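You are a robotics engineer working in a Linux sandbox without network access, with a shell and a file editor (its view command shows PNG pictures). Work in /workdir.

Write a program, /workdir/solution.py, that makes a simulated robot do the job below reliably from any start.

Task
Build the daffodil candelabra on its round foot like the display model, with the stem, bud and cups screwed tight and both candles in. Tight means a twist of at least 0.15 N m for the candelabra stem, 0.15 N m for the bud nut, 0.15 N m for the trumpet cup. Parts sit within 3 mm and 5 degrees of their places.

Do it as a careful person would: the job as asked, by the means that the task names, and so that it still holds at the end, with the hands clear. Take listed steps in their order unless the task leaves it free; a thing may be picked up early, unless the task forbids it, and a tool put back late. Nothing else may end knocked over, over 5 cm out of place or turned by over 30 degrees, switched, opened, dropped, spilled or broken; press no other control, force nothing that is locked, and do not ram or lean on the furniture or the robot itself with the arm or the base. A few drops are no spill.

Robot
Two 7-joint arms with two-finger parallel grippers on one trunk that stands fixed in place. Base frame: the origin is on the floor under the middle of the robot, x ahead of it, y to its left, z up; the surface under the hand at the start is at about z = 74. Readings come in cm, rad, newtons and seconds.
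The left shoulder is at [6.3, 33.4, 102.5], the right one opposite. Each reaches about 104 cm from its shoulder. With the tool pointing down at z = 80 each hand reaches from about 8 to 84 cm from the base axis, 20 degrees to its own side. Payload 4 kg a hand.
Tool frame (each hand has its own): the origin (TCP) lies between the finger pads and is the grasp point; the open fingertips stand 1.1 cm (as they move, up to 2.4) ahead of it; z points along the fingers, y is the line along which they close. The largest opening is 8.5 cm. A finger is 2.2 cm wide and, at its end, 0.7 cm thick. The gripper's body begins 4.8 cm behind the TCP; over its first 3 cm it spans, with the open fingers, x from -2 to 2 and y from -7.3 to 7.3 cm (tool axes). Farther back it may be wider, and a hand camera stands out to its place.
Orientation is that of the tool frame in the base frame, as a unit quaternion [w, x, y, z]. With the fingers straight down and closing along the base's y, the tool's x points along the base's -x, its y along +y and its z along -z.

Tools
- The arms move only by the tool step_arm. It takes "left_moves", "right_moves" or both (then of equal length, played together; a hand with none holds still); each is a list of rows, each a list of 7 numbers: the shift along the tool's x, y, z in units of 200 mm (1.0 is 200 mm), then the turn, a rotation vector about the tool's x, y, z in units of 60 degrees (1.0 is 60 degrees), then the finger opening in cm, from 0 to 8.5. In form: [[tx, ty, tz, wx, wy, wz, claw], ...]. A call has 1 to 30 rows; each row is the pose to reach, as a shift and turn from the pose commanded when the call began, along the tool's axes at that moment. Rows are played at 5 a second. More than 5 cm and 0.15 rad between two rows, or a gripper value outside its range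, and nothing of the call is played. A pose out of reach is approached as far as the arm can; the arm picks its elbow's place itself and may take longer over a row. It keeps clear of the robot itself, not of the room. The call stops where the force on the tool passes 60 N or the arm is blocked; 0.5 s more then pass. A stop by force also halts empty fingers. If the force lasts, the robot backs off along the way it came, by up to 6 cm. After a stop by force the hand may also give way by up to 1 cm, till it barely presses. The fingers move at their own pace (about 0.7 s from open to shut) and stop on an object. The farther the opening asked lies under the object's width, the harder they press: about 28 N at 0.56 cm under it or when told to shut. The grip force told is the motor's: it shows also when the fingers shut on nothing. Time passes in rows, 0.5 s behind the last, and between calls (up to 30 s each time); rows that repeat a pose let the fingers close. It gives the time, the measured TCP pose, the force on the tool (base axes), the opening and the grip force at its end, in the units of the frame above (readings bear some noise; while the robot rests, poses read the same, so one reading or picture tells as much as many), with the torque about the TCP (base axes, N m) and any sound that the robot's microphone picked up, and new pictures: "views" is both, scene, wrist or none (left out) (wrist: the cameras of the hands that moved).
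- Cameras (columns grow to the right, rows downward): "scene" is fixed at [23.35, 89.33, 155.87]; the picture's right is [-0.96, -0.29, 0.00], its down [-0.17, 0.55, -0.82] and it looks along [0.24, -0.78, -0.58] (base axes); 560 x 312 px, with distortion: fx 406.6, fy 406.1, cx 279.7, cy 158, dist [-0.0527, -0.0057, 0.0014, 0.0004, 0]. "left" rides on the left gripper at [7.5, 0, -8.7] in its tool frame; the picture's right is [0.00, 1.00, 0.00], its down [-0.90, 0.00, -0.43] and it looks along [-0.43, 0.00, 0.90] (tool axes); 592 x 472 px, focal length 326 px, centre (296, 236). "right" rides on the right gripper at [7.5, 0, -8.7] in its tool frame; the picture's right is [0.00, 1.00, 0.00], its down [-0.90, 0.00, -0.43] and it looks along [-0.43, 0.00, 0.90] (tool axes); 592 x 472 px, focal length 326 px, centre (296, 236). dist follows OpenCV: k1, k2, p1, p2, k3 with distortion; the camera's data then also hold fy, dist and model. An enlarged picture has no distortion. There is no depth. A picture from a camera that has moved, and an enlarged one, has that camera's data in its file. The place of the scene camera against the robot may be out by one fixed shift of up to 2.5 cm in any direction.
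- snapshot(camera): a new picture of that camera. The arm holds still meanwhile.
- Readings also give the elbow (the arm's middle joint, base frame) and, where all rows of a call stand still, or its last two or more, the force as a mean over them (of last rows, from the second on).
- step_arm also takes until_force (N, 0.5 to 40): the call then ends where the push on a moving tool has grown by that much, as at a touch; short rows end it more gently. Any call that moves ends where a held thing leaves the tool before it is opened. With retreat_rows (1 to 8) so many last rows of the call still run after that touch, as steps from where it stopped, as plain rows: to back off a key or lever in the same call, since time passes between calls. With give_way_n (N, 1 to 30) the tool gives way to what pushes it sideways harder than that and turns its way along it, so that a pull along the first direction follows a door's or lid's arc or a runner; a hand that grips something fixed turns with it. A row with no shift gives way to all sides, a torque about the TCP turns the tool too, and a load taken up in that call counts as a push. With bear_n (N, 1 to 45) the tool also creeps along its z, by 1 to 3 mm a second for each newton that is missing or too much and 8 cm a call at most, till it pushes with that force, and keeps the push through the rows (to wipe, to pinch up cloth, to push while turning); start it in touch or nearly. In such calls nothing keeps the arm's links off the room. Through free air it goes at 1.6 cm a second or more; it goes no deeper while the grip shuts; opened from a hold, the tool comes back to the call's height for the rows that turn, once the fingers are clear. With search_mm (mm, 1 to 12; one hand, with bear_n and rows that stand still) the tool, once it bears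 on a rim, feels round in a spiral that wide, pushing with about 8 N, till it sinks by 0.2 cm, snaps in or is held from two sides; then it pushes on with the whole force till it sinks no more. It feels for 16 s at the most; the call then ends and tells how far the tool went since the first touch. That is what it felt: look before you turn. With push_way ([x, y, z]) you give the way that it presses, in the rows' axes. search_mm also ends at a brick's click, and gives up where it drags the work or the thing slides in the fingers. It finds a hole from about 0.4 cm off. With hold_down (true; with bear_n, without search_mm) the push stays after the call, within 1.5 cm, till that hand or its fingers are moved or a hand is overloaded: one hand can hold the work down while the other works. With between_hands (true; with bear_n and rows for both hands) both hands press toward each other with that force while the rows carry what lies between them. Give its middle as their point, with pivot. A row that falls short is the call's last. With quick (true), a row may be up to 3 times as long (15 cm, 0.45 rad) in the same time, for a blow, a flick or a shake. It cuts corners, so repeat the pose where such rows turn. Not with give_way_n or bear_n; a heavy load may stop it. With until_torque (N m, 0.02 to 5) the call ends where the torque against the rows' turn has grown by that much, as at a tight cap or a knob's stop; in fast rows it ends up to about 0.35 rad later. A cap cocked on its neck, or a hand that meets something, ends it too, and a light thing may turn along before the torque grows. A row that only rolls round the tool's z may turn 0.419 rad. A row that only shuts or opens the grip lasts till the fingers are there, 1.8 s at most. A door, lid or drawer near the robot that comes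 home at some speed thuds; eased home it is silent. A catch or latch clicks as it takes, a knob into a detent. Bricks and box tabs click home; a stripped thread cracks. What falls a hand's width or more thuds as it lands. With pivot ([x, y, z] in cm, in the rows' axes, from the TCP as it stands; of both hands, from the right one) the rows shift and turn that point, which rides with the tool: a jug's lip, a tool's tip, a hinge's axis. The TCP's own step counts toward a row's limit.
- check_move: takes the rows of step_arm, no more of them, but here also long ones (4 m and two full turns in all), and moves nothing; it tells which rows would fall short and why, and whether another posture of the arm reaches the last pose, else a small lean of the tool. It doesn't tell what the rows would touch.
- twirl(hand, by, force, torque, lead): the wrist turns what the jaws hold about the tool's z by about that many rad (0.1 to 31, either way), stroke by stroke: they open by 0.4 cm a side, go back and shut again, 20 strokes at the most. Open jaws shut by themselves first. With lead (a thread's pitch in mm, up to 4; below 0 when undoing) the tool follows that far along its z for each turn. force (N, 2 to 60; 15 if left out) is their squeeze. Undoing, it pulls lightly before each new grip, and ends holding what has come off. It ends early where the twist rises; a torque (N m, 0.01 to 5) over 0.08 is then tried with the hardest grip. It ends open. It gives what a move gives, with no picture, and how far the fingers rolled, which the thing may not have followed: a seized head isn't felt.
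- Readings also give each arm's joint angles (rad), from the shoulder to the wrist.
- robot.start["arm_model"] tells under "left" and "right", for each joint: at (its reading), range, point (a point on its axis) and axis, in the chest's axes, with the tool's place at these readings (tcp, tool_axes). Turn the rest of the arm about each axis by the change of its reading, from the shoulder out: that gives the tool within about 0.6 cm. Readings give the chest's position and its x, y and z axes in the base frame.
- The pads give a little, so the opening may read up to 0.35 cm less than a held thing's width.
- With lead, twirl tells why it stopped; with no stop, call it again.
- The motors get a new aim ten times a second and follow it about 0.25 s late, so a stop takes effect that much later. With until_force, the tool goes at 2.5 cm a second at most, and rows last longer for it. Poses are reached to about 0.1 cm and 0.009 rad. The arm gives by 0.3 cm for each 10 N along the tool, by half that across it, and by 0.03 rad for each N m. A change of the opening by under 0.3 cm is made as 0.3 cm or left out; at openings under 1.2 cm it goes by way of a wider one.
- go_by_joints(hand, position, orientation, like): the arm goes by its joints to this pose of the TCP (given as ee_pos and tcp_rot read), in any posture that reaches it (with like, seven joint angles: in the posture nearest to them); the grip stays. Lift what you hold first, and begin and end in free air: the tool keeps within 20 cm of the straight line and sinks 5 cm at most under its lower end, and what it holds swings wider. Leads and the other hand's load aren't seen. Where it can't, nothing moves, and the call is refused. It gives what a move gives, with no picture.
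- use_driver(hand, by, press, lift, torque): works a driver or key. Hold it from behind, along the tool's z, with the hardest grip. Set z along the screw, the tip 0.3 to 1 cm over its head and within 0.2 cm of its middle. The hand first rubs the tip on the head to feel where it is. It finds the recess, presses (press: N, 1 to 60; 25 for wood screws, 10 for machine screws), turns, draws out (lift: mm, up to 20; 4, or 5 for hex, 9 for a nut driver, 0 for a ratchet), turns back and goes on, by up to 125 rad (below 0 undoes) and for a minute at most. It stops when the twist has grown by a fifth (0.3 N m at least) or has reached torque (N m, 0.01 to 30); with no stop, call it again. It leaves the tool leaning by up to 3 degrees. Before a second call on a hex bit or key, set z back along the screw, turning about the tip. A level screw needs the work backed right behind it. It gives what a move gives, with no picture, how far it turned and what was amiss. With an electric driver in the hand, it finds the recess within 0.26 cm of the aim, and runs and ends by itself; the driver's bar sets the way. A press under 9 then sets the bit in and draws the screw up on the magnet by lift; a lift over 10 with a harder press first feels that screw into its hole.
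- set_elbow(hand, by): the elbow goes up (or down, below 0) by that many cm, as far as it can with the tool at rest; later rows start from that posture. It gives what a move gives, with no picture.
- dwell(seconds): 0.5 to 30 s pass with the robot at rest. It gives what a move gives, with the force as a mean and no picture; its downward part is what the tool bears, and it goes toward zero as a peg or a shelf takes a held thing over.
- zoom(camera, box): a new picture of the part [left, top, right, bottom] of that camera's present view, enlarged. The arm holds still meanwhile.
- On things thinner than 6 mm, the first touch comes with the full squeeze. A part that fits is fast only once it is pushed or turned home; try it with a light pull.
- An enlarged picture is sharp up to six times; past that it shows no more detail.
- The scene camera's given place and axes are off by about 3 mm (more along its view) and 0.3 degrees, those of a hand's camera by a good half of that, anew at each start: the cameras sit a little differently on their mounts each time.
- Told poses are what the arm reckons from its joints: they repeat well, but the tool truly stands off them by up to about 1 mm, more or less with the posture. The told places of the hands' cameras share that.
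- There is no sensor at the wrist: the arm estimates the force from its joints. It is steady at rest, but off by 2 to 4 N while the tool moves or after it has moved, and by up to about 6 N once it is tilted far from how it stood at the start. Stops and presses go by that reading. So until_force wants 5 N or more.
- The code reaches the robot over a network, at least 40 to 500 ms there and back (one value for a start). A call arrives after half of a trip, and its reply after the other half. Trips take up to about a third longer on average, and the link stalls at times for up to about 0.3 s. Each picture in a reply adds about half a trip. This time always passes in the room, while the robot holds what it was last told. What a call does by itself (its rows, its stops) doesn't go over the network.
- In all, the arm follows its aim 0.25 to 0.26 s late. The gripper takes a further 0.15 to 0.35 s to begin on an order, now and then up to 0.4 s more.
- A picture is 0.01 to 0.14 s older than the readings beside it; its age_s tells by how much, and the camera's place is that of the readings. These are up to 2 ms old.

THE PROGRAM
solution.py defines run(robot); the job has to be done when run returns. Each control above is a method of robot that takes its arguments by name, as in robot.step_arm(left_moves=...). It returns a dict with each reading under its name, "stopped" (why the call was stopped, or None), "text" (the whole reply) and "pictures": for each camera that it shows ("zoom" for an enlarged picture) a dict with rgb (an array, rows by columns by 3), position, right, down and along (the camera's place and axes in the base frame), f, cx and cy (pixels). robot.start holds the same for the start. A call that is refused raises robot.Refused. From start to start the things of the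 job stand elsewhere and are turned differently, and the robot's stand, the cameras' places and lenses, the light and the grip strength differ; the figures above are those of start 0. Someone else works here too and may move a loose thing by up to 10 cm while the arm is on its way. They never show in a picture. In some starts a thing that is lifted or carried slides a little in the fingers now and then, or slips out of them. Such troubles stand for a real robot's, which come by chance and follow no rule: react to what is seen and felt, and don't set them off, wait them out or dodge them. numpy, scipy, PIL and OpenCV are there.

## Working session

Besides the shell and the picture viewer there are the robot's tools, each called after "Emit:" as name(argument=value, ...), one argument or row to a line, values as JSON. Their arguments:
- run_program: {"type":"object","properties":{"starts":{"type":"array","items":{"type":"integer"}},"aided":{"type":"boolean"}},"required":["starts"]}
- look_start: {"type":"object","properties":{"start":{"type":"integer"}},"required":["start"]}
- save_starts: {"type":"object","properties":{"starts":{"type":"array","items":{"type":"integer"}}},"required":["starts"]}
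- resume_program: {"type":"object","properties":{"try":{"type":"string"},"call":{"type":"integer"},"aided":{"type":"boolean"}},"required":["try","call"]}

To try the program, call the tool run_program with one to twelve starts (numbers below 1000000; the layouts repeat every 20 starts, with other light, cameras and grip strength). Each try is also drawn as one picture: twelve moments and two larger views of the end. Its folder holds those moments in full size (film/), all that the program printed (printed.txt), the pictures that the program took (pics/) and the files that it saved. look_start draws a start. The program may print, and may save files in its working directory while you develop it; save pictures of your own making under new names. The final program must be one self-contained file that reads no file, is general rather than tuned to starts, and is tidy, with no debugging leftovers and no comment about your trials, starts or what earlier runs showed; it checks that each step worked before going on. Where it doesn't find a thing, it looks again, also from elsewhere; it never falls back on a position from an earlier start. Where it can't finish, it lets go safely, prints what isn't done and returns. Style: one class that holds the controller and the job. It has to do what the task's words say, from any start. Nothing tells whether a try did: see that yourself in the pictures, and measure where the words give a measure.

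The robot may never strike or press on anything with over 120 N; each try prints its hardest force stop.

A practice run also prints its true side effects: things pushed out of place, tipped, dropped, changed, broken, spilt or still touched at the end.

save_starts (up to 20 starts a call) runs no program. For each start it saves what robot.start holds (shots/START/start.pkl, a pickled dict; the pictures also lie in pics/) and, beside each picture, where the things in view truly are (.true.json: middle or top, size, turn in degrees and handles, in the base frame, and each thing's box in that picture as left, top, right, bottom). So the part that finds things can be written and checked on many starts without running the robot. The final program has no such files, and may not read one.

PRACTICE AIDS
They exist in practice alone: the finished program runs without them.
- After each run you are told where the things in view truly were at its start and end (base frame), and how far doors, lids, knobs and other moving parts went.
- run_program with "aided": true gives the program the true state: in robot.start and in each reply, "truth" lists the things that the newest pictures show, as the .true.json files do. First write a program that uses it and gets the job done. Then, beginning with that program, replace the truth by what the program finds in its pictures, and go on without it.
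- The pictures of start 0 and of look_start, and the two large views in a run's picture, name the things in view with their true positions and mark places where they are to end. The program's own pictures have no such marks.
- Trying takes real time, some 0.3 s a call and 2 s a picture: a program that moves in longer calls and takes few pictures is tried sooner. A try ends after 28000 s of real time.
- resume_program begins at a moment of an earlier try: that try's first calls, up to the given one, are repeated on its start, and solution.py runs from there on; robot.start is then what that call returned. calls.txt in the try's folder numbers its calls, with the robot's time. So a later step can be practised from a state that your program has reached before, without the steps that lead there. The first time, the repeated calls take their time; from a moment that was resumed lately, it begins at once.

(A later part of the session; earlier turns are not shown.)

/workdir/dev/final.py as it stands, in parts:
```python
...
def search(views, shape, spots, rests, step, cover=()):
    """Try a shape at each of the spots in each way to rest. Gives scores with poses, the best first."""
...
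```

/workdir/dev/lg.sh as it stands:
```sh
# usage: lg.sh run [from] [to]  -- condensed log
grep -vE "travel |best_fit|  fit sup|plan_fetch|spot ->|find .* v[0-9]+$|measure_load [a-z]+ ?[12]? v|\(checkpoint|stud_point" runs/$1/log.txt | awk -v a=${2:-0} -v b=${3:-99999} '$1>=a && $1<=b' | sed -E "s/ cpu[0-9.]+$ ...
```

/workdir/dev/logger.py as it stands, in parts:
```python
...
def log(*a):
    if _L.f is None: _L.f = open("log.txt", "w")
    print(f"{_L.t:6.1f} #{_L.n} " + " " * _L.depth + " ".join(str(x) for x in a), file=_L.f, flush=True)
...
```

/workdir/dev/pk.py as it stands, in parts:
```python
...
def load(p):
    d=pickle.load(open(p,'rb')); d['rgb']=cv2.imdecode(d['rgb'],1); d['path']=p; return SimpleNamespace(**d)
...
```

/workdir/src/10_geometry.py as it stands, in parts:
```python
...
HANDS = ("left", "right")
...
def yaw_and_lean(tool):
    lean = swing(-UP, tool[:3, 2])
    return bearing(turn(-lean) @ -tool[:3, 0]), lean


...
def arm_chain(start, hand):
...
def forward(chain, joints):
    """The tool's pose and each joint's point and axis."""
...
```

```bash
cd /workdir && sed -n 250,312p src/60_job.py; cat src/10_geometry.py; python - <<'E'
import json,glob
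f=sorted(glob.glob('shots/0/*/*.true.json')+glob.glob('shots/0/*.true.json'))[0]
d=json.load(open(f))
for t in (d if isinstance(d,list) else d.get('things',d)):
    if 'petal' in str(t): print(t)
E
```

```text
    def rehearse(self, foot, direction):
        """The job step by step in the mind: gives each part with how things stand just before it goes on."""
        trial = self.imagine({"foot": foot})
        trial.direction = direction
        for name in STEPS:
            yield name, trial
            trial = trial.imagine({name: trial.seat(name)})
            trial.built.append(name)

    def plan_direction(self, foot):
        """The direction of the arm that leaves most room to screw and shuts in no part, or None."""
        rated = []
        for direction in np.radians(np.arange(0, 180, 15)):
            cost = 0.0
            for name, trial in self.rehearse(foot, direction):
                if STEPS[name].turns and cost < np.inf:
                    cost += trial.imagine({name: trial.seat(name)}).plan_screwing(name)[0]
            if cost < np.inf:
                rated.append((cost, direction))
        for _, direction in sorted(rated):
            if all(name in self.mislaid or trial.can_fetch(name) for name, trial in self.rehearse(foot, direction)):
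                return direction
        return min(rated)[1] if rated else None

    # ------------------------------------------------------------ handling parts

    def close_look(self, name, hand, yaw=None):
        """The stance from which to measure a loose thing."""
        return hand, self.middle(name), min(shape_named(name).size + 1.6, 9), yaw

    def stance_to_fetch(self, name):
        plan = self.plan_fetch(name)
        if plan is None:
            return self.close_look(name, HANDS[int(self.middle(name)[1] < 0)])
        return self.close_look(name, plan.hand, yaw_and_lean(plan.tool)[0])

    def pick(self, name, plan):
        """Take a part, after a last look at it, and lift it."""
        hand, grip = plan.hand, plan.grip
        self.use(hand)
        self.travel(hand, plan.tool @ pose((0, 0, -4.5)), plan.opening)
        view = self.picture(hand, place(self.poses[name], shape_named(name).cloud[::5]) + ball(0, 0.8)[:, None])
        frame, support = self.best_fit([view], name, [self.poses[name]])
        moved = np.linalg.norm(place(frame, grip.point) - place(self.poses[name], grip.point))
        if support < GOOD_FIT - 0.12 or moved > 0.6:
            self.shunned.append(plan.tool)
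            raise RuntimeError("it is no longer where it was")
        self.feel_way(hand, plan.tool, 1.0, 10)
        if distance(self.tool(hand), plan.tool) < 0.5:
            self.set_claw(hand, 0)
        if abs(self.opening(hand) - grip.width) > 0.45:
            self.shunned.append(plan.tool)
            self.set_claw(hand, plan.opening)
            raise RuntimeError("the fingers missed it")
        in_hand = inverse(self.tool(hand)) @ self.poses[name]
        self.load[hand] = SimpleNamespace(name=name, width=grip.width, point=grip.point, plan=plan,
                                          frame=shifted(in_hand, place(in_hand, grip.point) * (0, -1, 0)))
        self.tight.discard(name)
        self.squeeze = self.state[hand + "_grasp_force"]
        self.line(hand, shifted(self.tool(hand), 3.5 * UP), 0.8)

    def choose_seat(self, hand, seats):
        load = self.load[hand]
"""Build the daffodil candelabra on its foot. Lengths in cm, angles in rad."""
from contextlib import suppress
from copy import copy
from itertools import islice, product
from types import SimpleNamespace

import cv2
import numpy as np
from numpy.linalg import inv as inverse
from scipy.spatial.transform import Rotation

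TABLE = 74.0
HANDS = ("left", "right")
SIDE = {"left": 1, "right": -1}
OTHER = {"left": "right", "right": "left"}
UP = np.array([0.0, 0.0, 1.0])
FINGERS_DOWN = np.diag([-1.0, 1.0, -1.0])
WIDE_OPEN = 8.5


# ---------------------------------------------------------------- poses

def unit(v):
    return v / np.maximum(np.linalg.norm(v, axis=-1, keepdims=True), 1e-9)


def wrap(angle, period=2 * np.pi):
    return (angle + period / 2) % period - period / 2


def level(angle):
    return np.array([np.cos(angle), np.sin(angle), 0.0])


def bearing(v):
    return float(np.arctan2(v[1], v[0]))


def turn(rotvec):
    return cv2.Rodrigues(np.array(rotvec, float))[0]


def rotvec_of(axes):
    return Rotation.from_matrix(axes).as_rotvec()


def pose(position=(0, 0, 0), axes=None):
    out = np.eye(4)
    out[:3, 3] = position
    if axes is not None:
        out[:3, :3] = axes
    return out


def upright(position, yaw=0.0):
    return pose(position, turn(yaw * UP))


def place(frame, points):
    return np.asarray(points, float) @ frame[:3, :3].T + frame[:3, 3]


def shifted(frame, shift):
    return pose(frame[:3, 3] + shift, frame[:3, :3])


def swing(a, b):
    """The shortest rotation vector that takes direction a to direction b."""
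    axis = np.cross(a, b)
    return unit(axis) * np.arctan2(np.linalg.norm(axis), a @ b)


def between(start, goal, stride):
    """Poses on the straight way to a goal, near enough to each other to be rows."""
    shift, rotvec = goal[:3, 3] - start[:3, 3], rotvec_of(goal[:3, :3] @ start[:3, :3].T)
    count = int(max(np.linalg.norm(shift) / stride, np.linalg.norm(rotvec) / 0.14)) + 1
    return [pose(start[:3, 3] + share * shift, turn(share * rotvec) @ start[:3, :3])
            for share in np.arange(1, count + 1) / count]


def tilt_of(frame):
    return float(np.arccos(np.clip(frame[2, 2], -1, 1)))


def tool_pose(position, yaw, lean=(0, 0, 0)):
    """Fingers down, turned by yaw, then leaned by a level rotation vector."""
    return pose(position, turn(lean) @ turn(yaw * UP) @ FINGERS_DOWN)


def yaw_and_lean(tool):
    lean = swing(-UP, tool[:3, 2])
    return bearing(turn(-lean) @ -tool[:3, 0]), lean


# ---------------------------------------------------------------- the arms

WRIST_LENGTH = 31.0
ARM_REACH = 72.0
BEHIND_FINGERS = [2, 3, 6, 7, 8, 9, 10, 11, 12, 13]  # rows of hand_boxes


def arm_chain(start, hand):
    model = start["arm_model"][hand]
    chest = pose(start["chest position"], np.array(start["chest axes"]).T)
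    return SimpleNamespace(
        side=SIDE[hand], at=np.array(model["at"]), limits=np.array(model["range"]),
        points=place(chest, model["point"]), axes=unit(np.array(model["axis"]) @ chest[:3, :3].T),
        tool=chest @ pose(model["tcp"], np.array(model["tool_axes"]).T))


def forward(chain, joints):
    """The tool's pose and each joint's point and axis."""
    axes, shift, points, ways = np.eye(3), np.zeros(3), [], []
    for point, axis, angle in zip(chain.points, chain.axes, joints - chain.at):
        points.append(axes @ point + shift)
        ways.append(axes @ axis)
        axes = axes @ turn(axis * angle)
        shift = points[-1] - axes @ point
    return pose(shift, axes) @ chain.tool, np.array(points), np.array(ways)


def to_wrist(chain, tool):
    """From the shoulder to the wrist's middle."""
    return tool[:3, 3] - WRIST_LENGTH * tool[:3, 2] - chain.points[1]


def wrist_roll(chain, tool):
    """Roughly the last joint's angle with the elbow up; clockwise from above is positive."""
    return wrap(bearing(to_wrist(chain, tool)) + np.pi - yaw_and_lean(tool)[0])


def elbow_up_joints(chain, tool):
    """Joint angles that reach a pose with the elbow up and room to spare, or None."""
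    wrist = to_wrist(chain, tool)
    if not 30 < np.linalg.norm(wrist) < ARM_REACH:
        return None
    joints = np.array([-chain.side * bearing(wrist), 0.6, 0, 1.3, 0, 1.2,
                       chain.side * wrist_roll(chain, tool)])
    free = [0, 1, 3, 4, 5, 6]
    for _ in range(20):
        now, points, ways = forward(chain, joints)
        error = np.r_[(tool[:3, 3] - now[:3, 3]) / 30, rotvec_of(tool[:3, :3] @ now[:3, :3].T)]
        if np.linalg.norm(error) < 5e-3:
            joints = wrap(joints)
            inside = np.all((joints > chain.limits[:, 0] + 0.15) & (joints < chain.limits[:, 1] - 0.15))
            return joints if inside and joints[5] > 0.3 else None
        jacobian = np.c_[np.cross(ways, now[:3, 3] - points) / 30, ways].T[:, free]
        step = np.linalg.solve(jacobian.T @ jacobian + 1e-3 * np.eye(6), jacobian.T @ error)
        joints[free] += step * min(1, 0.6 / np.abs(step).max())
    return None


def fingertip(opening):
    """How far the fingertips stand ahead of the TCP."""
    return 2.43 - 5.7 * (1 - np.sqrt(1 - ((opening / 2 - 0.55) / 5.7) ** 2))


def hand_boxes(opening):
    """The hand in the tool frame, as rows of low corner, high corner and rounding."""
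    half, tip = opening / 2, fingertip(opening)
    finger = np.array([[-1.1, half, tip - 3.75, 1.1, half + 0.7, tip, 0],
                       [-1.1, half + 0.6, tip - 3.75, 1.1, half + 1.3, tip - 0.6, 0],
                       [-1.5, half, tip - 5.2, 1.5, half + 3.6, tip - 3.75, 0],
                       [-1.9, 0.6 * half, tip - 6.8, 1.9, 5.3 + 0.52 * half, tip - 5.2, 0]])
    mirrored = finger[:, [0, 4, 2, 3, 1, 5, 6]] * [1, -1, 1, 1, -1, 1, 1]
    spread = 6.4 + 0.12 * opening
    body = [[-2.0, -spread, -9.5, 2.0, spread, -4.7, 0],
            [0, 0, -22, 0, 0, -11.5, 3.9],
            [0, 0, -33, 0, 0, -26, 5.0],
            [3.7, -1.6, -11.8, 9.9, 1.6, -7.9, 0],
            [3.5, -4.7, -16, 8.0, 4.7, -13.4, 0],
            [-5.5, -1.7, -12, -3.5, 1.7, -7.9, 0]]
    return np.vstack([finger, mirrored, body])


def clearance(tool, boxes, points, enough=2.5):
    """The least distance from a hand's boxes to the table and to the points, as far as it matters."""
    low, high, rounding = (np.float32(part.T[..., None]) for part in (boxes[:, :3], boxes[:, 3:6], boxes[:, 6]))
    lowest = np.minimum(boxes[:, :3] * tool[2, :3], boxes[:, 3:6] * tool[2, :3]).sum(1) - boxes[:, 6] + tool[2, 3]
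    local = np.float32(tool[:3, :3].T @ points.T - (tool[:3, 3] @ tool[:3, :3])[:, None])
    near = np.all((local > (low - rounding).min(1) - enough) & (local < (high + rounding).max(1) + enough), axis=0)
    local = np.compress(near, local, axis=1)[:, None]
    outside = np.maximum(low - local, local - high)
    gaps = np.sqrt(np.sum(np.maximum(outside, 0) ** 2, axis=0)) + np.minimum(outside.max(0), 0) - rounding
    return float(min(lowest.min() - TABLE, gaps.min(initial=enough)))


def box_points(low, high, spacing=1.0):
    """Points on the faces of a box."""
    ticks = [np.linspace(a, b, max(2, int((b - a) / spacing) + 2)) for a, b in zip(low, high)]
    grid = np.stack(np.meshgrid(*ticks, indexing="ij"), -1).reshape(-1, 3)
    return grid[np.any((grid == low) | (grid == high), axis=1)]


def hand_points(opening):
    return np.vstack([box_points(box[:3] - 0.85 * box[6], box[3:6] + 0.85 * box[6], 1.6)
                      for box in hand_boxes(opening)])
{'name': 'petal ring', 'centre': [34.6, -25.0, 77.0], 'size': [6.2, 5.5, 0.8], 'yaw': -97.0, 'tilt': 0, 'foot_top_z': [76.6, 77.4], 'box': [0, 97, 67, 160]}
{'name': 'petal ring', 'centre': [33.5, -34.5, 77.0], 'size': [6.2, 5.5, 0.8], 'yaw': -97.0, 'tilt': 0, 'foot_top_z': [76.6, 77.4]}
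```

```bash
cd /workdir && cat dev/logger.py dev/mkresume.py; cat dev/fake.py; W=170 bash dev/lg.sh 022_start115 | sed -n 1,40p
```

```text
# ================================================================ development logging (not part of the final program)
import pickle, time, traceback, functools, base64, zlib
np.set_printoptions(precision=2, suppress=True, linewidth=200)
_L = SimpleNamespace(n=0, pics=0, truth=None, depth=0, tag="", f=None, t=0.0, save=True, resume=None, hook=None)
_NAMES = {'foot': 'candelabra foot', 'collar': 'leaf collar', 'stem': 'candelabra stem', 'arm': 'candelabra arm', 'bud': 'bud nut',
          'petals': 'petal ring', 'cup': 'trumpet cup', 'candle': 'lilac candle'}
_HC = {'foot': 2.35, 'collar': 2.1, 'stem': 5.4, 'arm': 0.85, 'bud': 2.1, 'petals': .4, 'cup': 1.9, 'candle': 5}
_B = CandelabraBuilder
def log(*a):
    if _L.f is None: _L.f = open("log.txt", "w")
    print(f"{_L.t:6.1f} #{_L.n} " + " " * _L.depth + " ".join(str(x) for x in a), file=_L.f, flush=True)
def P(F):
    if F is None: return "None"
    return f"{F[:3,3]} y{np.degrees(bearing(F[:3,0])):.0f} t{np.degrees(tilt_of(F)):.1f}"
def T(F):
    y, l = yaw_and_lean(F); return f"{F[:3,3]} y{np.degrees(y):.0f} l{np.degrees(np.linalg.norm(l)):.0f}"
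def err(name, F):
    k = kind_of(name)
    if not _L.truth or F is None or k not in _NAMES: return ""
    c = place(F, (0, 0, _HC[k])); ts = [t for t in _L.truth if t['name'] == _NAMES[k]]
    if not ts: return "(not in truth)"
    t = min(ts, key=lambda t: np.linalg.norm(c - t['centre']))
    return f"ERR{c - t['centre']} true {t['centre']} y{t['yaw']} t{t['tilt']}"
def wrap_method(name, before=None, after=None, indent=True):
    old = getattr(_B, name)
    @functools.wraps(old)
    def new(s, *a, **k):
        if before:
            m = before(s, *a, **k)
            if m is not None: log(name, m)
        _L.depth += indent; c = time.process_time()
        try: r = old(s, *a, **k)
        except BaseException as e:
            _L.depth -= indent; log(name, "RAISED", repr(e)[:200]); raise
        _L.depth -= indent
        if after:
            m = after(s, r, *a, **k)
            if m is not None: log(name, "->", m, f"cpu{time.process_time() - c:.1f}")
        return r
    setattr(_B, name, new)
_call = _B.call
def call(s, control, **k):
    _L.n += 1
    if _L.hook: _L.hook(s, control, k)
    r = _call(s, control, **k)
    _L.t = r.get("t", _L.t)
    if r.get("truth") is not None and r.get("pictures"): _L.truth = r["truth"]
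    if control == "check_move" and "fall short" in r["text"]: log("check_move", r["text"][:400])
    if control == "step_arm":
        o = {a: b for a, b in k.items() if "moves" not in a}; h = "left" if "left_moves" in k else "right"
        heard = [l for l in r["text"].split("\n") if "sound" in l.lower() or "heard" in l.lower()]
        if o or r["stopped"] or heard:
            log("step", h, o, T(s.tool(h)), "F", r[h + "_force"], "tz", r[h + "_torque"][2], "w", r[h + "_gripper_width"], r["stopped"] or "", heard or "",
                [l for l in r["text"].split("\n") if "search" in l or "felt" in l or "sank" in l] if "search_mm" in k else "")
    if control == "go_by_joints": log("go_by_joints", k["hand"], r["stopped"])
    return r
_B.call = call
_picture = _B.picture
def picture(s, hand, points=None):
    v = _picture(s, hand, points); _L.pics += 1
    if _L.save:
        d = dict(rgb=cv2.imencode(".png", v.rgb)[1], f=v.f, centre=v.centre + .5, tool=s.tool(hand), frame=v.frame, opening=s.opening(hand), hand=hand,
                 truth=_L.truth, aim=None, t=_L.t, poses={a: b.copy() for a, b in s.poses.items()}, built=list(s.built), tint=v.tint,
                 load=s.load[hand] and (s.load[hand].name, s.load[hand].frame.copy()))
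        pickle.dump(d, open(f"v{_L.pics:03d}_{_L.tag}.pkl", "wb"))
    return v
_B.picture = picture
def tag(t):
    def f(s, *a, **k):
        n = next((x for x in a if isinstance(x, str) and x not in HANDS), None) or next((l.name for l in s.load.values() if l), "")
        _L.tag = t + "_" + n.replace(" ", ""); return n + f" v{_L.pics + 1}"
    return f
def checkpoint(s, name):
    d = {k: v for k, v in vars(s).items() if k not in ("robot", "state", "take_stock", "persist", "put_on")}
    d["lens"] = {h: dict(rgb=np.zeros((472, 592, 0)), **{k: s.robot.start["pictures"][h][k] for k in ("f", "cx", "cy")}) for h in HANDS}
    pickle.dump(d, open(f"ck{_L.n:04d}.pkl", "wb"))
    return tag("seat")(s, name) + f" (checkpoint {_L.n})"
def name_of(s, hand): return s.load[hand].name if s.load[hand] else ""
wrap_method("take_stock", tag("survey"), lambda s, r: f"mislaid {s.mislaid} " + str([k for k in s.poses if "board" in k]))
wrap_method("calibrate", None, lambda s, r, h: f"{h} {s.mount[h][:3,3] - CAMERA[:3,3] if h in s.mount else None}")
wrap_method("spot", None, lambda s, r, v, n, *a: f"{n} {P(r)}")
wrap_method("best_fit", None, lambda s, r, v, n, g, *a: None if "survey" in _L.tag else f"{n} sup {r[1]:.2f} of {len(g)}")
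wrap_method("match", None, lambda s, r, v, n: f"{n} {P(r)} {err(n, r)}")
wrap_method("find", tag("find"))
wrap_method("persist", lambda s, w, n: "=========== " + w.__name__ + " " + n)
wrap_method("height_on_seat", checkpoint, lambda s, r, n: f"{r} {P(s.poses[n])} {err(n, s.poses[n])}")
wrap_method("stud_point", None, lambda s, r, v, n: f"{r} vs seat {r - s.seat(n)[:3,3]}")
wrap_method("measure_load", tag("load"), lambda s, r, h, *a: f"{P(s.poses[name_of(s, h)])} inhand {place(s.load[h].frame, s.load[h].point)} {err(name_of(s, h), s.poses[name_of(s, h)])}")
wrap_method("plan_fetch", None, lambda s, r, n, **k: None if k else r and f"{n} {r.hand} {T(r.tool)} for_seat {r.for_seat} sure {r.sure} w{r.grip.width}" or n + " None")
wrap_method("plan_direction", None, lambda s, r, f: f"{None if r is None else np.degrees(r)}")
wrap_method("pick", tag("pick"), lambda s, r, n, p: f"w {s.opening(p.hand)} grip {s.state[p.hand + '_grasp_force']}")
wrap_method("set_down", tag("down"))
wrap_method("insert", tag("insert"))
wrap_method("release", lambda s, h, F: f"{P(s.poses[name_of(s, h)])} off {s.poses[name_of(s, h)][:3,3] - F[:3,3]}")
wrap_method("screw", tag("screw"), lambda s, r, n: f"{r} turned {np.degrees(s.turned.get(n, 0)):.0f}")
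wrap_method("hold_foot", lambda s, p: f"{p.hand} {T(p.tool)} open {p.opening}", lambda s, r, p: f"{s.tool(p.hand)[:3,3] - p.tool[:3,3]}")
wrap_method("centre_on", None, lambda s, r, n, p: f"sweep {np.degrees(p.sweep):.0f} {r[:3,3] - p.start[:3,3]} {err(n, shifted(s.poses[n], r[:3,3] - p.start[:3,3]))}")
wrap_method("stroke", None, lambda s, r, *a: f"{np.degrees(r[0]):.0f} twist {r[1]:.2f} gentle {len(a) > 4} holder {s.tool(OTHER[a[0]])[:3,3]} F{s.state[OTHER[a[0]] + '_force']} w{s.opening(OTHER[a[0]])}")
wrap_method("follow_leaves", None, lambda s, r, v: "collar " + P(s.poses["collar"])[-10:] + " arm " + P(s.poses["arm"])[-10:] + " true arm" + err("arm", s.poses["arm"])[-12:] + " collar" + err("collar", s.poses["collar"])[-12:])
wrap_method("travel", lambda s, h, g, *a: f"{h} {T(g)} from q{np.array(s.state[h + '_joint angles'])}", indent=False)
wrap_method("skew", None, lambda s, r: f"{np.degrees(r):.1f}")
wrap_method("unwind", lambda s, h: f"{h} {T(s.tool(h))} q{np.array(s.state[h + '_joint angles'])}", lambda s, r, h: f"q{np.array(s.state[h + '_joint angles'])}")
wrap_method("draw_back", lambda s: "")
wrap_method("let_go", tag("end"))
_fit = fit
def fit(views, mesh, frame, *a, **k):
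    r = _fit(views, mesh, frame, *a, **k)
    if k.get("near") or k.get("axes") is not None or "screw" in _L.tag: log("fit", f"sup {r[1]:.2f} moved {r[0][:3,3] - frame[:3,3]}")
    return r
def run(robot):
    try:
        if _L.resume:
            d = pickle.loads(zlib.decompress(base64.b64decode(_L.resume[1]))); _L.n = _L.resume[0]
            b = _B.__new__(_B); lens = d.pop("lens"); vars(b).update(dead_ends={h: [] for h in HANDS}, squeeze=22); vars(b).update(d)
            class R:
                start = {**robot.start, "pictures": lens}
                def __getattr__(s, k): return getattr(robot, k)
            b.robot = R(); b.state = robot.start; b.call("dwell", seconds=0.5); b.take_stock = lambda: None
            inst = b.persist; done = set(b.built); put = b.put_on
            b.persist = lambda w, n: inst(w, n) if w.__name__ == "install" else None
            def put_on(*ns):
                for n in ns:
                    if n in done: done.discard(n)
                    else: put(n)
            b.put_on = put_on
        else: b = _B(robot)
        b.build()
        log("END cpu", time.process_time())
    except Exception:
        log(traceback.format_exc()); print("CRASH", traceback.format_exc()[-400:])
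import sys,zlib,base64
r,n=sys.argv[1],int(sys.argv[2])
open('/workdir/dev/res.py','w').write(f"_L.resume=({n},{base64.b64encode(zlib.compress(open(f'/workdir/runs/{r}/ck{n:04d}.pkl','rb').read()))!r})\n")
"""kinematic stand-in for dry runs: vision always confirms the expected poses"""
import sys,json,pickle,time,os,glob
exec(''.join(open(f).read() for f in sorted(glob.glob('/workdir/src/*.py'))))
real_fit=fit
def fit(views,mesh,frame,*a,**k): return frame,.8
exec(open('/workdir/dev/logger.py').read()); _L.save=False
B=CandelabraBuilder
def match(s,v,n): return s.poses[n]
B.match=match
class Fake:
    class Refused(Exception): pass
    def __init__(s,n):
        s.start=pickle.load(open(f'/workdir/shots/{n}/start.pkl','rb')); s.s=dict(s.start); s.pics=0; s.gap=9; s.bad=0
    def ret(s,stopped=None):
        s.s['stopped']=stopped; s.s['text']='every row is in reach'; return dict(s.s)
    def put(s,h,t):
        x,y,z,w=Rotation.from_matrix(t[:3,:3]).as_quat(); s.s[h+'_ee_pos']=list(t[:3,3].round(3)); s.s[h+'_tcp_rot']=[w,x,y,z]
        q=elbow_up_joints(s.b.chains[h],t); s.s[h+'_joint angles']=list(q.round(2)) if q is not None else [0]*6+[SIDE[h]*wrist_roll(s.b.chains[h],t)]
        if q is None: s.bad+=1; log('NO IK',h,T(t))
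    def step_arm(s,left_moves=None,right_moves=None,**k):
        st=None
        for h,rows in(('left',left_moves),('right',right_moves)):
            if not rows: continue
            assert len(rows)<=30
            last=np.eye(4); t0=s.b.tool(h)
            for r in rows:
                M=pose(np.array(r[:3])*20,turn(np.array(r[3:6])*np.pi/3)); D=inverse(last)@M; last=M; w=rotvec_of(D[:3,:3])
                assert np.linalg.norm(D[:3,3])<=5 and (np.linalg.norm(w)<=.15 or (np.linalg.norm(w[:2])<1e-6 and abs(w[2])<.419)),(D[:3,3],w)
            t=t0@M
            if 'bear_n' in k: t=shifted(t,-.7*UP); s.s[h+'_force']=[0,0,25]
            s.put(h,t); s.s[h+'_gripper_width']=r[6]
            if r[6]==0:
                c=[(np.linalg.norm(place(F,g.point)-t[:3,3]),g.width) for n,F in s.b.poses.items() for g in GRIPS.get(kind_of(n),[]) if kind_of(n)!="bud" or (abs(t[:3,1]@F[:3,2])>.7)==(g.slope>1)]
                s.s[h+'_gripper_width']=s.b.load[h].width if s.b.load[h] else min(c)[1]
            s.s[h+'_torque']=[0,0,.3*(r[6]==0)]
            s.s['t']=round(s.s['t']+len(rows)/5+.7,1)
        return s.ret(st)
    def go_by_joints(s,hand,position,orientation,like):
        w,x,y,z=orientation; s.put(hand,pose(position,Rotation.from_quat([x,y,z,w]).as_matrix())); return s.ret()
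    def set_elbow(s,**k): return s.ret()
    def pic(s,camera):
        p=dict(s.start['pictures'][camera]); s.pics+=1
        c=s.b.tool(camera)@CAMERA; p.update(position=c[:3,3],right=c[:3,0],down=c[:3,1],along=c[:3,2],rgb=p['rgb'][:8,:8])
        return dict(pictures={camera:p,'zoom':p},text='')
    def snapshot(s,camera): return s.pic(camera)
    def zoom(s,camera,box): return s.pic(camera)
    def check_move(s,**k): return {'text':'every row is in reach'}
    def dwell(s,**k): return s.ret()
HOME_JOINTS=(-.25,.33,0,1.2,0,1.6,0)
_route=B.route
def route(s,h,g):
    ps=_route(s,h,g); bx,pt=s.bulk(h,s.claw[h]),s.obstacles(hand=h); gs=[clearance(p,bx,pt) for p in ps]
    if min(gs)<min(gs[-1],clearance(s.tool(h),bx,pt),1.5)-.25: log('TIGHT ROUTE',np.round([g for g in gs if g<2.4],1))
    bad=[p for p in ps if elbow_up_joints(s.chains[h],p) is None]
    if len(bad)>8: log('ROUTE NOIK',len(bad),T(bad[0]))
    return ps
B.route=route
def dry(n,edit=None):
    D=f'/tmp/fk{n}'; os.makedirs(D,exist_ok=True); os.chdir(D); os.system('rm -f *'); _L.f=None; _L.n=0; _L.depth=0
    f=Fake(n); b=B(f); f.b=b; t=time.time(); b.tint={h:(0,0) for h in HANDS}
    def ts():
        b.poses,b.table_area,b.mislaid=pickle.load(open(f'/workdir/dev/stock{n}.pkl','rb'))
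        for k in('petals 1','petals 2'):
            F=b.poses[k]
            if F[2,3]<76.3 and 'petal board' in b.poses: b.poses[k]=upright(min([place(b.poses['petal board'],(*p,2.6)) for p in BOARDS['petal board'].values()],key=lambda p:np.linalg.norm(p-F[:3,3])),bearing(F[:3,0]))
        if tilt_of(b.poses['cup 1'])>2.5: b.poses['cup 1']=pose(np.r_[b.middle('cup 1')[:2],74])
        if edit: edit(b)
    b.take_stock=ts
    b.build(); print(n,'sim',f.s['t'],'cpu',round(time.time()-t),'calls',_L.n,'pics',f.pics,'noik',f.bad,'dir',b.direction and round(np.degrees(b.direction)),flush=True)
    os.system("grep -E 'TIGHT|NOIK|NO IK|RAISED' log.txt | cut -c1-170 | head -4")
    return b
if __name__=='__main__':
    for n in map(int,sys.argv[1:]): dry(n)
 0.0 #0 take_stock v1
 3.4 #4 calibrate -> right [-0.25 -0.08 0.32]
 6.5 #9 calibrate -> left [ 0.24 -0.06 -0.12]
 50.9 #21 unwind left [ 49.87 44.12 112.89] y-163 l0 q[-0.21 0.34 0.07 1.18 -0.02 1.63 -0.04]
 53.6 #22 go_by_joints left None
 53.6 #22 unwind -> q[-0.63 0.4 -0.65 1.16 0.24 1.65 -0.26]
 57.5 #24 take_stock -> mislaid set() ['stem board', 'petal board']
 57.5 #24 persist =========== stand_up bud
 74.9 #30 match -> bud [54.05 -2.99 75.81] y-46 t105.2 ERR[0.1 0. 0.06] true [52.5, -4.4, 75.2] y-106.0 t106
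 74.9 #30 pick bud v12
 94.0 #36 step left {'until_force': 10} [51.75 -4.73 77.1 ] y45 l42 F [-0.7, -1.5, -0.3] tz 0.29 w 3.65 
 97.2 #38 pick -> w 2.59 grip 43.4
 97.2 #38 set_down bud v13
 102.3 #41 measure_load -> [55.98 -1.88 75.98] y-14 t0.5 inhand [0.5 0. 1.83] ERR[-0.02 -0.1 -0.02] true [56.0, -1.8, 78.1] y66.0 t1
 107.2 #44 step left {'until_force': 6} [56.02 -0.18 76.25] y86 l65 F [0.5, -1.5, 7.3] tz -0.03 w 2.59 
 107.2 #44 release [55.88 -2.05 73.94] y-14 t0.2 off [-0.12 -0.05 -0.06]
 110.3 #46 step left {} [55.05 2.34 77.85] y84 l66 F [0.9, -1.9, 4.5] tz -0.18 w 3.84 stopped in row 4 (left hand): the arm was blocked (upper arm on something outside) 
 110.3 #46 release RAISED RuntimeError('the left arm was stopped')
 110.3 #46 set_down RAISED RuntimeError('the left arm was stopped')
 110.3 #46 draw_back 
 112.8 #48 step left {} [54.05 2.18 78.37] y83 l66 F [1.0, -2.2, 4.8] tz -0.26 w 5.06 stopped in row 3 (left hand): the arm was blocked (upper arm on something outside) 
 132.0 #58 match -> bud [56.09 -1.96 74.14] y-13 t0.1 ERR[0.1 0.04 0.14] true [56.0, -2.0, 76.1] y66.0 t0
 132.0 #58 persist =========== stand_up cup 1
 144.2 #66 match -> cup 1 [47.65 1.83 73.99] y-9 t0.3 ERR[ 0.14 0.12 -0.01] true [47.5, 1.7, 75.9] y141.0 t0
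 144.2 #66 persist =========== stand_up cup 2
 157.2 #74 match -> cup 2 [ 62.45 -21.19 74.11] y-10 t0.1 ERR[0.15 0.01 0.11] true [62.3, -21.2, 75.9] y-40.0 t0
 157.2 #74 persist =========== make_room foot
 164.0 #80 match -> foot [37.26 -3.23 74.14] y1 t0.1 ERR[0.16 0.08 0.19] true [37.1, -3.3, 76.3] y90.0 t0
 164.0 #80 plan_direction -> 0.0
 164.0 #80 persist =========== install collar
 164.0 #80 height_on_seat -> None [24.66 26.43 73.99] y54 t0.7 ERR[ 0.05 0.1 -0.01] true [24.6, 26.3, 76.1] y-125.0 t0
 201.7 #86 match -> collar [24.7 26.33 74.13] y55 t0.5 ERR[0.08 0.02 0.13] true [24.6, 26.3, 76.1] y-125.0 t0
 201.7 #86 pick collar v24
 210.3 #90 step right {'until_force': 10} [24.64 26.33 76.65] y-125 l1 F [-2.1, 0.4, 1.4] tz 0.27 w 4.83 
 214.7 #92 pick -> w 3.01 grip 44.3
 214.7 #92 insert collar v25
 220.2 #98 match -> foot [37.26 -3.23 74.13] y1 t0.0 ERR[0.16 0.07 0.18] true [37.1, -3.3, 76.3] y90.0 t0
 223.0 #101 measure_load -> [37.25 -3.23 81.98] y0 t0.6 inhand [0.04 0. 1.83] ERR[0.06 0.06 0.08] true [37.2, -3.3, 84.0] y-180.0 t1
 225.1 #103 measure_load -> [37.35 -3.2 79.19] y0 t0.2 inhand [0.04 0. 1.84] ERR[ 0.15 -0. 0.09] true [37.2, -3.2, 81.2] y-180.0 t0
 233.0 #106 step right {'until_force': 6} [37.24 -3.2 79.15] y-180 l1 F [0.4, 0.1, 3.5] tz 0.15 w 3.01 
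```

```bash
cd /workdir && grep -n "travel\|step left\|unwind" runs/022_start115/log.txt | sed -n 1,32p | cut -c1-230; sed -n 28,52p runs/022_start115/calls.txt | cut -c1-220; grep -h "blocked" runs/0*/log.txt | cut -c1-220 | sort | uniq | head -20; ls runs/022_start115 runs/022_start115/film | head -40
```

```text
2:   0.0 #0  travel right [ 47. -32. 113.] y-90 l0 from q[-0.67  0.57 -1.35  1.5   0.56  1.51  2.46]
4:   3.4 #5  travel left [ 48.   8. 113.] y0 l0 from q[-0.04  0.41 -0.78  1.49  0.29  1.36  2.39]
6:   6.5 #10  travel left [ 47.  10. 113.] y90 l0 from q[ 0.16  0.52 -0.75  1.01  0.35  1.72  2.35]
7:  11.5 #13  travel left [ 47.  32. 113.] y90 l0 from q[ 0.26  0.41 -0.42  1.1   0.16  1.66  0.94]
8:  14.1 #16  travel right [ 47. -10. 113.] y-90 l0 from q[-0.6   0.35 -0.93  1.31  0.28  1.62  1.28]
24:  16.7 #19  travel left [ 50.  44. 113.] y-163 l0 from q[-0.21  0.24 -0.32  1.32  0.07  1.59  1.48]
25:  50.9 #21  unwind left [ 49.87  44.12 112.89] y-163 l0 q[-0.21  0.34  0.07  1.18 -0.02  1.63 -0.04]
27:  53.6 #22  unwind -> q[-0.63  0.4  -0.65  1.16  0.24  1.65 -0.26] cpu0.0
28:  53.6 #22  travel right [ 50. -44. 113.] y163 l0 from q[ 0.04  0.51 -0.9   1.09  0.39  1.71  0.75]
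33:  57.5 #24   travel right [ 55.86 -10.18  83.4 ] y-134 l0 from q[-0.5   0.37 -0.42  1.16  0.15  1.64 -0.19]
34:  72.3 #27   travel right [46.57 -1.09 83.4 ] y-134 l0 from q[ 0.1   0.87 -0.61  1.4   0.52  1.04 -0.02]
40:  74.9 #30   travel right [ 50. -44. 113.] y163 l0 from q[ 0.32  0.8  -0.6   1.54  0.52  0.96 -0.28]
41:  84.7 #32   travel left [49.14 -6.12 80.38] y45 l42 from q[-0.63  0.4  -0.65  1.16  0.24  1.65 -0.26]
43:  94.0 #36   step left {'until_force': 10} [51.75 -4.73 77.1 ] y45 l42 F [-0.7, -1.5, -0.3] tz 0.29 w 3.65   
46:  97.2 #38   travel left [56.15 -0.01 78.42] y86 l65 from q[ 0.71  1.06 -0.64  1.45  1.38  1.34  0.47]
50: 107.2 #44   step left {'until_force': 6} [56.02 -0.18 76.25] y86 l65 F [0.5, -1.5, 7.3] tz -0.03 w 2.59   
52: 110.3 #46    step left {} [55.05  2.34 77.85] y84 l66 F [0.9, -1.9, 4.5] tz -0.18 w 3.84 stopped in row 4 (left hand): the arm was blocked (upper arm on something outside); the commanded pose is now the measured one  
56: 112.8 #48   step left {} [54.05  2.18 78.37] y83 l66 F [1.0, -2.2, 4.8] tz -0.26 w 5.06 stopped in row 3 (left hand): the arm was blocked (upper arm on something outside); the commanded pose is now the measured one  
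59: 112.8 #48   travel left [ 50.  44. 113.] y-163 l0 from q[-0.56  1.84 -1.53  1.51  0.78  0.82  1.22]
60: 125.5 #52   travel right [ 57.61 -10.36  84.26] y-129 l0 from q[-0.48  0.36 -0.39  1.16  0.14  1.64 -0.17]
61: 129.6 #55   travel right [47.44 -2.27 84.26] y-129 l0 from q[ 0.11  0.87 -0.58  1.33  0.5   1.08  0.14]
68: 132.0 #58   travel right [ 50. -44. 113.] y163 l0 from q[ 0.29  0.78 -0.59  1.54  0.49  0.97 -0.13]
69: 138.5 #60   travel left [49.74  8.34 84.12] y145 l0 from q[-0.85  0.55 -1.16  1.15  0.51  1.73 -0.46]
70: 141.9 #63   travel left [42.22 -2.26 84.12] y145 l0 from q[-0.05  0.96 -1.07  1.57  0.9   1.17 -0.6 ]
77: 144.2 #66   travel left [ 50.  44. 113.] y-163 l0 from q[ 0.22  0.95 -1.05  1.56  0.88  1.16 -0.84]
78: 150.6 #68   travel right [ 61.51 -27.88  84.11] y-171 l0 from q[-0.46  0.35 -0.33  1.18  0.11  1.62 -0.15]
79: 154.1 #71   travel right [ 59.42 -15.05  84.11] y-171 l0 from q[-0.12  0.82 -0.38  1.37  0.33  1.02 -0.16]
85: 157.2 #74   travel right [36.24 -9.87 83.72] y-171 l0 from q[ 0.12  0.84 -0.38  1.34  0.33  1.03 -0.4 ]
86: 161.8 #77   travel right [34.15  2.96 83.72] y-171 l0 from q[ 0.35  0.52 -0.41  2.02  0.33  0.67 -0.81]
96: 164.0 #80   travel right [23.84 17.89 82.95] y-46 l0 from q[ 0.64  0.65 -0.4   1.76  0.33  0.81 -1.04]
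97: 198.8 #83   travel right [33.15 26.97 82.95] y-46 l0 from q[ 0.77  0.96 -0.9   1.45  0.79  1.12  0.53]
103: 201.7 #86   travel right [24.65 26.3  81.23] y-125 l0 from q[ 0.88  1.16 -0.85  0.85  0.79  1.38  0.85]
28 72.9 s check_move
29 74.9 s step_arm
30 75.1 s zoom
31 80.6 s check_move
32 84.7 s step_arm
33 84.9 s check_move
34 90.9 s step_arm
35 91.1 s zoom
36 94.0 s step_arm
37 95.5 s step_arm
38 97.2 s step_arm
39 97.6 s check_move
40 102.3 s step_arm
41 102.5 s zoom
42 103.7 s step_arm
43 104.7 s step_arm
44 107.2 s step_arm
45 108.6 s step_arm
46 110.3 s step_arm
47 111.5 s step_arm
48 112.8 s step_arm
49 115.8 s check_move
50 122.5 s step_arm
51 124.0 s step_arm
52 125.5 s step_arm
 110.3 #46    step left {} [55.05  2.34 77.85] y84 l66 F [0.9, -1.9, 4.5] tz -0.18 w 3.84 stopped in row 4 (left hand): the arm was blocked (upper arm on something outside); the commanded pose is now the measured one  
 112.8 #48   step left {} [54.05  2.18 78.37] y83 l66 F [1.0, -2.2, 4.8] tz -0.26 w 5.06 stopped in row 3 (left hand): the arm was blocked (upper arm on something outside); the commanded pose is now the measured one  
runs/022_start115:
calls.txt
ck0080.pkl
ck0108.pkl
ck0115.pkl
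ck0145.pkl
ck0253.pkl
ck0260.pkl
ck0286.pkl
ck0293.pkl
ck0326.pkl
ck0431.pkl
ck0440.pkl
ck0470.pkl
ck0479.pkl
ck0512.pkl
ck0586.pkl
ck0595.pkl
ck0627.pkl
ck0636.pkl
ck0668.pkl
ck0742.pkl
ck0751.pkl
ck0781.pkl
ck0790.pkl
ck0821.pkl
ck0830.pkl
film
film.png
log.txt
pics
printed.txt
solution.py
v001_survey_.pkl
v002_survey_.pkl
v003_survey_.pkl
v004_survey_.pkl
v005_survey_.pkl
v006_survey_.pkl
v007_survey_.pkl
```

View /workdir/runs/022_start115/film.png

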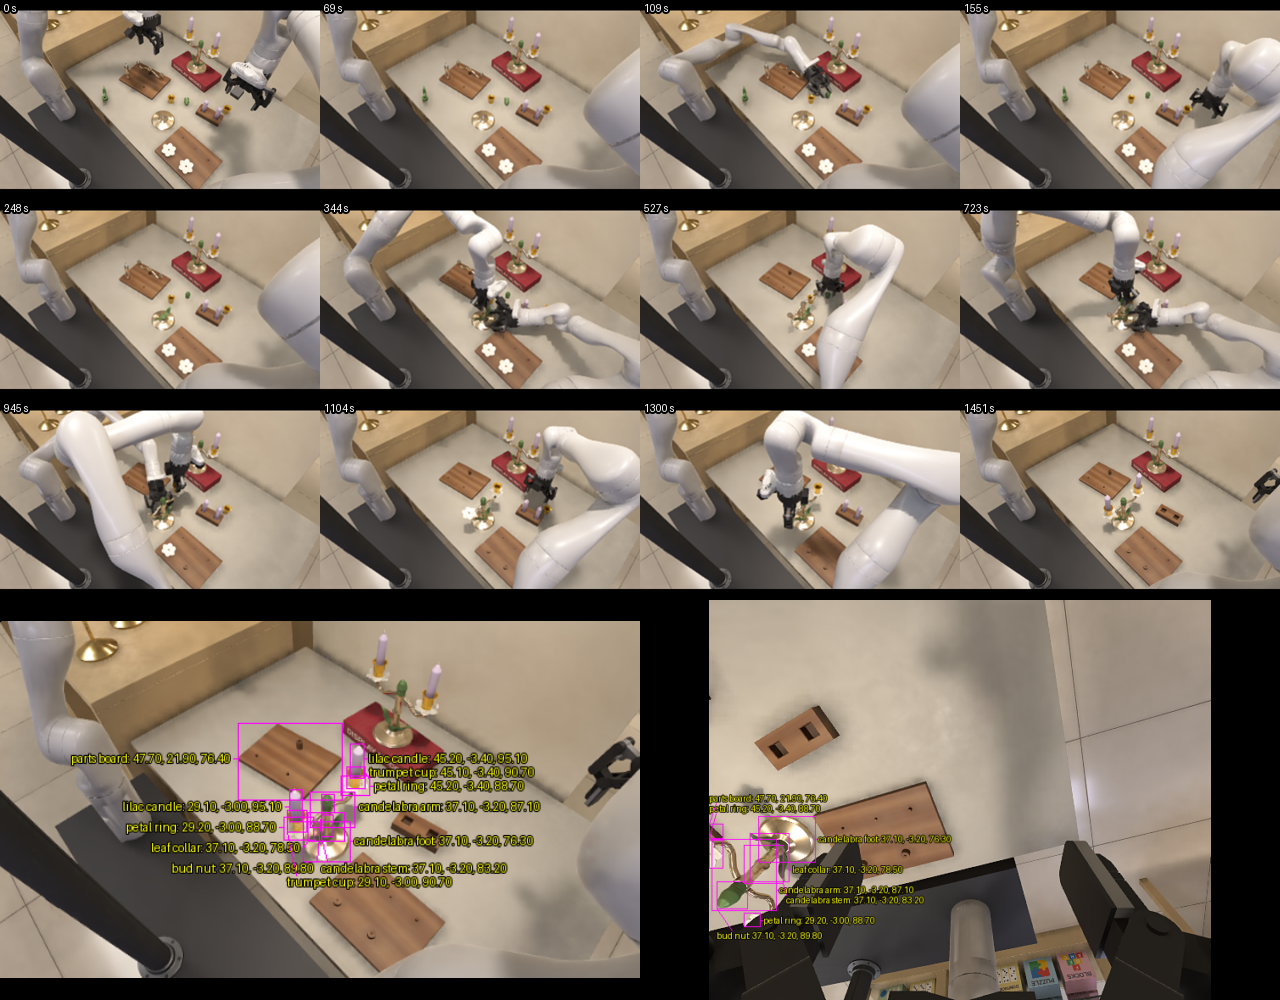

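```bash
cd /workdir && cat > dev/elb.py <<'E'
import re,glob,sys,pickle
exec(open('/workdir/src/10_geometry.py').read())
np.set_printoptions(precision=1,suppress=True,linewidth=200)
st=pickle.load(open('/workdir/shots/0/start.pkl','rb'))
ch={h:arm_chain(st,h) for h in HANDS}
rows=[]
for f in sorted(sum([glob.glob(a+'/log.txt') for a in sys.argv[1:]],[])):
    for l in open(f):
        m=re.search(r'travel (left|right) .* from q\[(.*)\]',l)
        if m:
            q=np.array(m[2].split(),float); t,p,w=forward(ch[m[1]],q)
            rows.append((p[3][2],f.split('/')[1],l.split()[0],m[1],p[3],p[5],t[:3,3],np.degrees(np.linalg.norm(yaw_and_lean(t)[1])),q))
rows.sort(key=lambda r:r[0])
print(len(rows),np.percentile([r[0] for r in rows],[0,1,2,5,10,25,50]))
for r in rows[:30]: print(r[1],r[2],r[3],'elbow',r[4],'wrist',r[5],'tcp',r[6],'lean',round(r[7]),r[8])
E
python dev/elb.py 'runs/021_*' 'runs/022_*' 'runs/018_*'; python - <<'E'
import pickle
st=pickle.load(open('/workdir/shots/0/start.pkl','rb'))
print(st['arm_model']['left']['range'], st['left_elbow'])
E
grep -h check_move runs/01[4-8]*/log.txt | head -5 | cut -c1-500
```

```text
4667 [ 91.9 106.5 109.8 119.9 124.4 129.4 135. ]
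022_start115 112.8 left elbow [39.9 55.6 91.9] wrist [58.  29.9 90.8] tcp [53.5  1.8 78.5] lean 67 [-0.6  1.8 -1.5  1.5  0.8  0.8  1.2]
021_start111 90.3 right elbow [ 39.7 -57.3  95.6] wrist [ 57.2 -31.6  91.8] tcp [51.7 -4.1 78.7] lean 65 [-0.6  1.8 -1.4  1.6  0.7  0.8  1.4]
021_start101 94.9 right elbow [ 24.5 -70.7  99.4] wrist [ 51.1 -54.6  94.8] tcp [ 52.8 -27.4  80.1] lean 62 [-1.1  1.7 -1.4  1.6  0.6  1.   1.4]
018_start7 1123.8 left elbow [39.7 57.9 99.4] wrist [57.4 32.2 95.6] tcp [47.9  6.5 81.1] lean 62 [-0.6  1.7 -1.4  1.6  0.6  1.   1.4]
018_start7 882.6 left elbow [36.8 61.5 99.8] wrist [51.1 33.8 95.2] tcp [46.3  6.9 80.6] lean 62 [-0.7  1.6 -1.4  1.8  0.7  0.7  1.2]
021_start111 420.3 right elbow [ 42.6 -53.7  99.8] wrist [ 52.9 -24.3  95.5] tcp [39.2 -0.6 81. ] lean 62 [-0.5  1.6 -1.4  1.7  0.6  0.9  1.4]
021_start111 691.4 right elbow [ 42.6 -53.7 100.2] wrist [ 52.8 -24.4  95.3] tcp [39.5 -0.5 80.8] lean 62 [-0.5  1.6 -1.4  1.7  0.6  0.8  1.4]
018_start7 326.5 left elbow [ 36.9  61.5 100.6] wrist [51.1 34.  95.3] tcp [46.2  7.  80.9] lean 62 [-0.7  1.6 -1.4  1.8  0.7  0.7  1.2]
021_start111 918.4 right elbow [ 42.8 -53.3 100.6] wrist [ 52.8 -24.   95.3] tcp [39.1 -0.4 80.7] lean 62 [-0.5  1.6 -1.4  1.7  0.6  0.8  1.4]
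021_start101 888.9 left elbow [ 41.3  55.9 100.6] wrist [65.9 37.  95.6] tcp [52.3 13.3 81.1] lean 62 [-0.6  1.6 -1.4  1.2  0.5  1.4  1.7]
021_start101 1154.8 left elbow [ 41.5  55.5 101. ] wrist [66.2 37.  95. ] tcp [52.5 13.3 80.7] lean 62 [-0.5  1.6 -1.4  1.2  0.4  1.4  1.7]
022_start107 399.7 left elbow [ 36.9  61.5 101. ] wrist [51.4 34.2 95.6] tcp [46.8  7.2 81.1] lean 62 [-0.7  1.6 -1.4  1.8  0.6  0.7  1.3]
022_start118 416.5 right elbow [ 48.  -36.1 101.5] wrist [ 66.7 -11.7  95. ] tcp [49.   9.2 80.6] lean 62 [-0.1  1.6 -1.3  1.   0.3  1.3  1.7]
021_start101 652.8 left elbow [ 41.3  55.9 101.9] wrist [65.9 37.3 95.5] tcp [52.2 13.7 80.8] lean 62 [-0.6  1.6 -1.3  1.2  0.4  1.4  1.7]
021_start111 1219.8 right elbow [ 42.9 -53.3 101.9] wrist [ 52.9 -24.2  95.5] tcp [39.4 -0.5 80.9] lean 62 [-0.5  1.6 -1.3  1.7  0.5  0.8  1.4]
021_start101 376.4 left elbow [ 44.7  49.5 102.3] wrist [71.  33.9 95.1] tcp [53.6 12.8 80.7] lean 62 [-0.4  1.6 -1.3  0.9  0.3  1.6  1.9]
022_start118 709.7 right elbow [ 48.  -36.1 102.3] wrist [ 66.6 -11.7  95.3] tcp [49.   9.2 80.9] lean 62 [-0.1  1.6 -1.3  1.   0.3  1.3  1.7]
018_start18 739.8 left elbow [ 36.6  61.8 102.3] wrist [59.1 40.9 95.4] tcp [45.1 17.3 80.9] lean 62 [-0.7  1.6 -1.3  1.5  0.4  1.3  1.7]
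022_start118 939.1 right elbow [ 48.  -35.7 102.7] wrist [ 66.4 -11.3  95.4] tcp [48.9  9.5 80.6] lean 61 [-0.   1.6 -1.3  1.   0.3  1.3  1.7]
022_start133 785.7 left elbow [ 45.2  48.4 102.7] wrist [61.5 22.5 95.3] tcp [40.5  5.  81. ] lean 62 [-0.3  1.6 -1.3  1.4  0.4  1.3  1.8]
022_start149 1182.8 left elbow [ 43.   53.  102.7] wrist [56.3 25.3 95.8] tcp [39.   4.4 81. ] lean 61 [-0.5  1.6 -1.3  1.6  0.5  1.1  1.6]
018_start7 643.6 left elbow [ 37.2  61.2 103.1] wrist [51.1 34.1 95.3] tcp [46.5  7.1 80.8] lean 62 [-0.7  1.6 -1.3  1.8  0.5  0.6  1.4]
021_start106 1078.3 left elbow [ 46.4  44.8 103.5] wrist [57.3 16.4 95.5] tcp [36.2 -1.1 81. ] lean 62 [-0.3  1.6 -1.3  1.5  0.4  1.2  1.7]
022_start118 1197.5 right elbow [ 48.  -35.2 103.9] wrist [ 66.4 -11.3  95. ] tcp [49.   9.8 80.5] lean 62 [-0.   1.6 -1.2  1.   0.2  1.2  1.8]
018_start9 547.5 left elbow [ 44.1  50.7 104. ] wrist [56.1 22.8 95.9] tcp [38.7  1.9 81.1] lean 61 [-0.4  1.6 -1.3  1.6  0.4  1.   1.6]
021_start109 1115.7 right elbow [ 48.  -34.9 104. ] wrist [66.4 -9.9 98.5] tcp [41.2 -5.9 81. ] lean 56 [-0.   1.6 -1.3  1.   0.6  1.8  2. ]
022_start116 410.4 left elbow [ 43.4  52.2 104.4] wrist [64.9 31.1 95.3] tcp [60.1  4.3 80.6] lean 62 [-0.5  1.5 -1.2  1.2  0.2  0.9  1.6]
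018_start18 1013.3 left elbow [ 36.9  61.5 104.4] wrist [58.8 40.8 95.2] tcp [45.3 17.1 80.7] lean 62 [-0.7  1.5 -1.2  1.5  0.4  1.2  1.8]
021_start106 1338.3 left elbow [ 46.5  44.3 104.4] wrist [57.2 16.2 95.2] tcp [36.2 -1.3 80.7] lean 62 [-0.2  1.5 -1.2  1.5  0.3  1.1  1.7]
022_start129 407.5 left elbow [ 43.2  52.5 104.4] wrist [56.5 25.6 95.1] tcp [38.9  4.7 80.6] lean 62 [-0.5  1.5 -1.2  1.6  0.4  1.1  1.7]
[[-3.05433, 3.05433], [-2.19911, 2.19911], [-3.05433, 3.05433], [0.03491, 2.53073], [-3.05433, 3.05433], [-2.04204, 2.04204], [-3.05433, 3.05433]] [19.79, 24.19, 141.21]
 998.1 #712    check_move left hand would fall short: row 6, 7, 8, 9 (row 6: joint 1 at its end (1 is at the shoulder); short by 1.5 cm and 0.0 rad; another posture of the arm reaches the last pose)
1000.2 #714    check_move left hand would fall short: row 1, 2, 3 (row 1: joint 1 at its end (1 is at the shoulder); short by 0.7 cm and 0.052 rad; another posture of the arm reaches the last pose)
1003.1 #720    check_move left hand would fall short: row 4, 5, 6, 7, 8 (row 4: joint 1 at its end (1 is at the shoulder); short by 2.8 cm and 0.0 rad; another posture of the arm reaches the last pose)
1005.0 #722    check_move left hand would fall short: row 1, 2, 3, 4, 5, 6 (row 1: joint 1 at its end (1 is at the shoulder); short by 2.5 cm and 0.0 rad; another posture of the arm reaches the last pose)
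1007.5 #728    check_move left hand would fall short: row 3, 4, 5, 6, 7, 8 (row 3: joint 1 at its end (1 is at the shoulder); short by 1.3 cm and 0.0 rad; another posture of the arm reaches the last pose)
```

```bash
cd /workdir && ls runs/022_start115/film; python - <<'E'
import cv2,glob,numpy as np
ims=[]
for n in range(20):
    f=glob.glob(f'/workdir/shots/{n}/pics/*scene.png')
    ims.append(cv2.resize(cv2.imread(f[0]),(400,223)))
cv2.imwrite('/tmp/scenes.png',np.vstack([np.hstack(ims[i:i+4]) for i in range(0,20,4)]))
E
```

```text
00_0s.png
01_69s.png
02_109s.png
03_155s.png
04_248s.png
05_344s.png
06_527s.png
07_723s.png
08_945s.png
09_1104s.png
10_1300s.png
11_1451s.png
```

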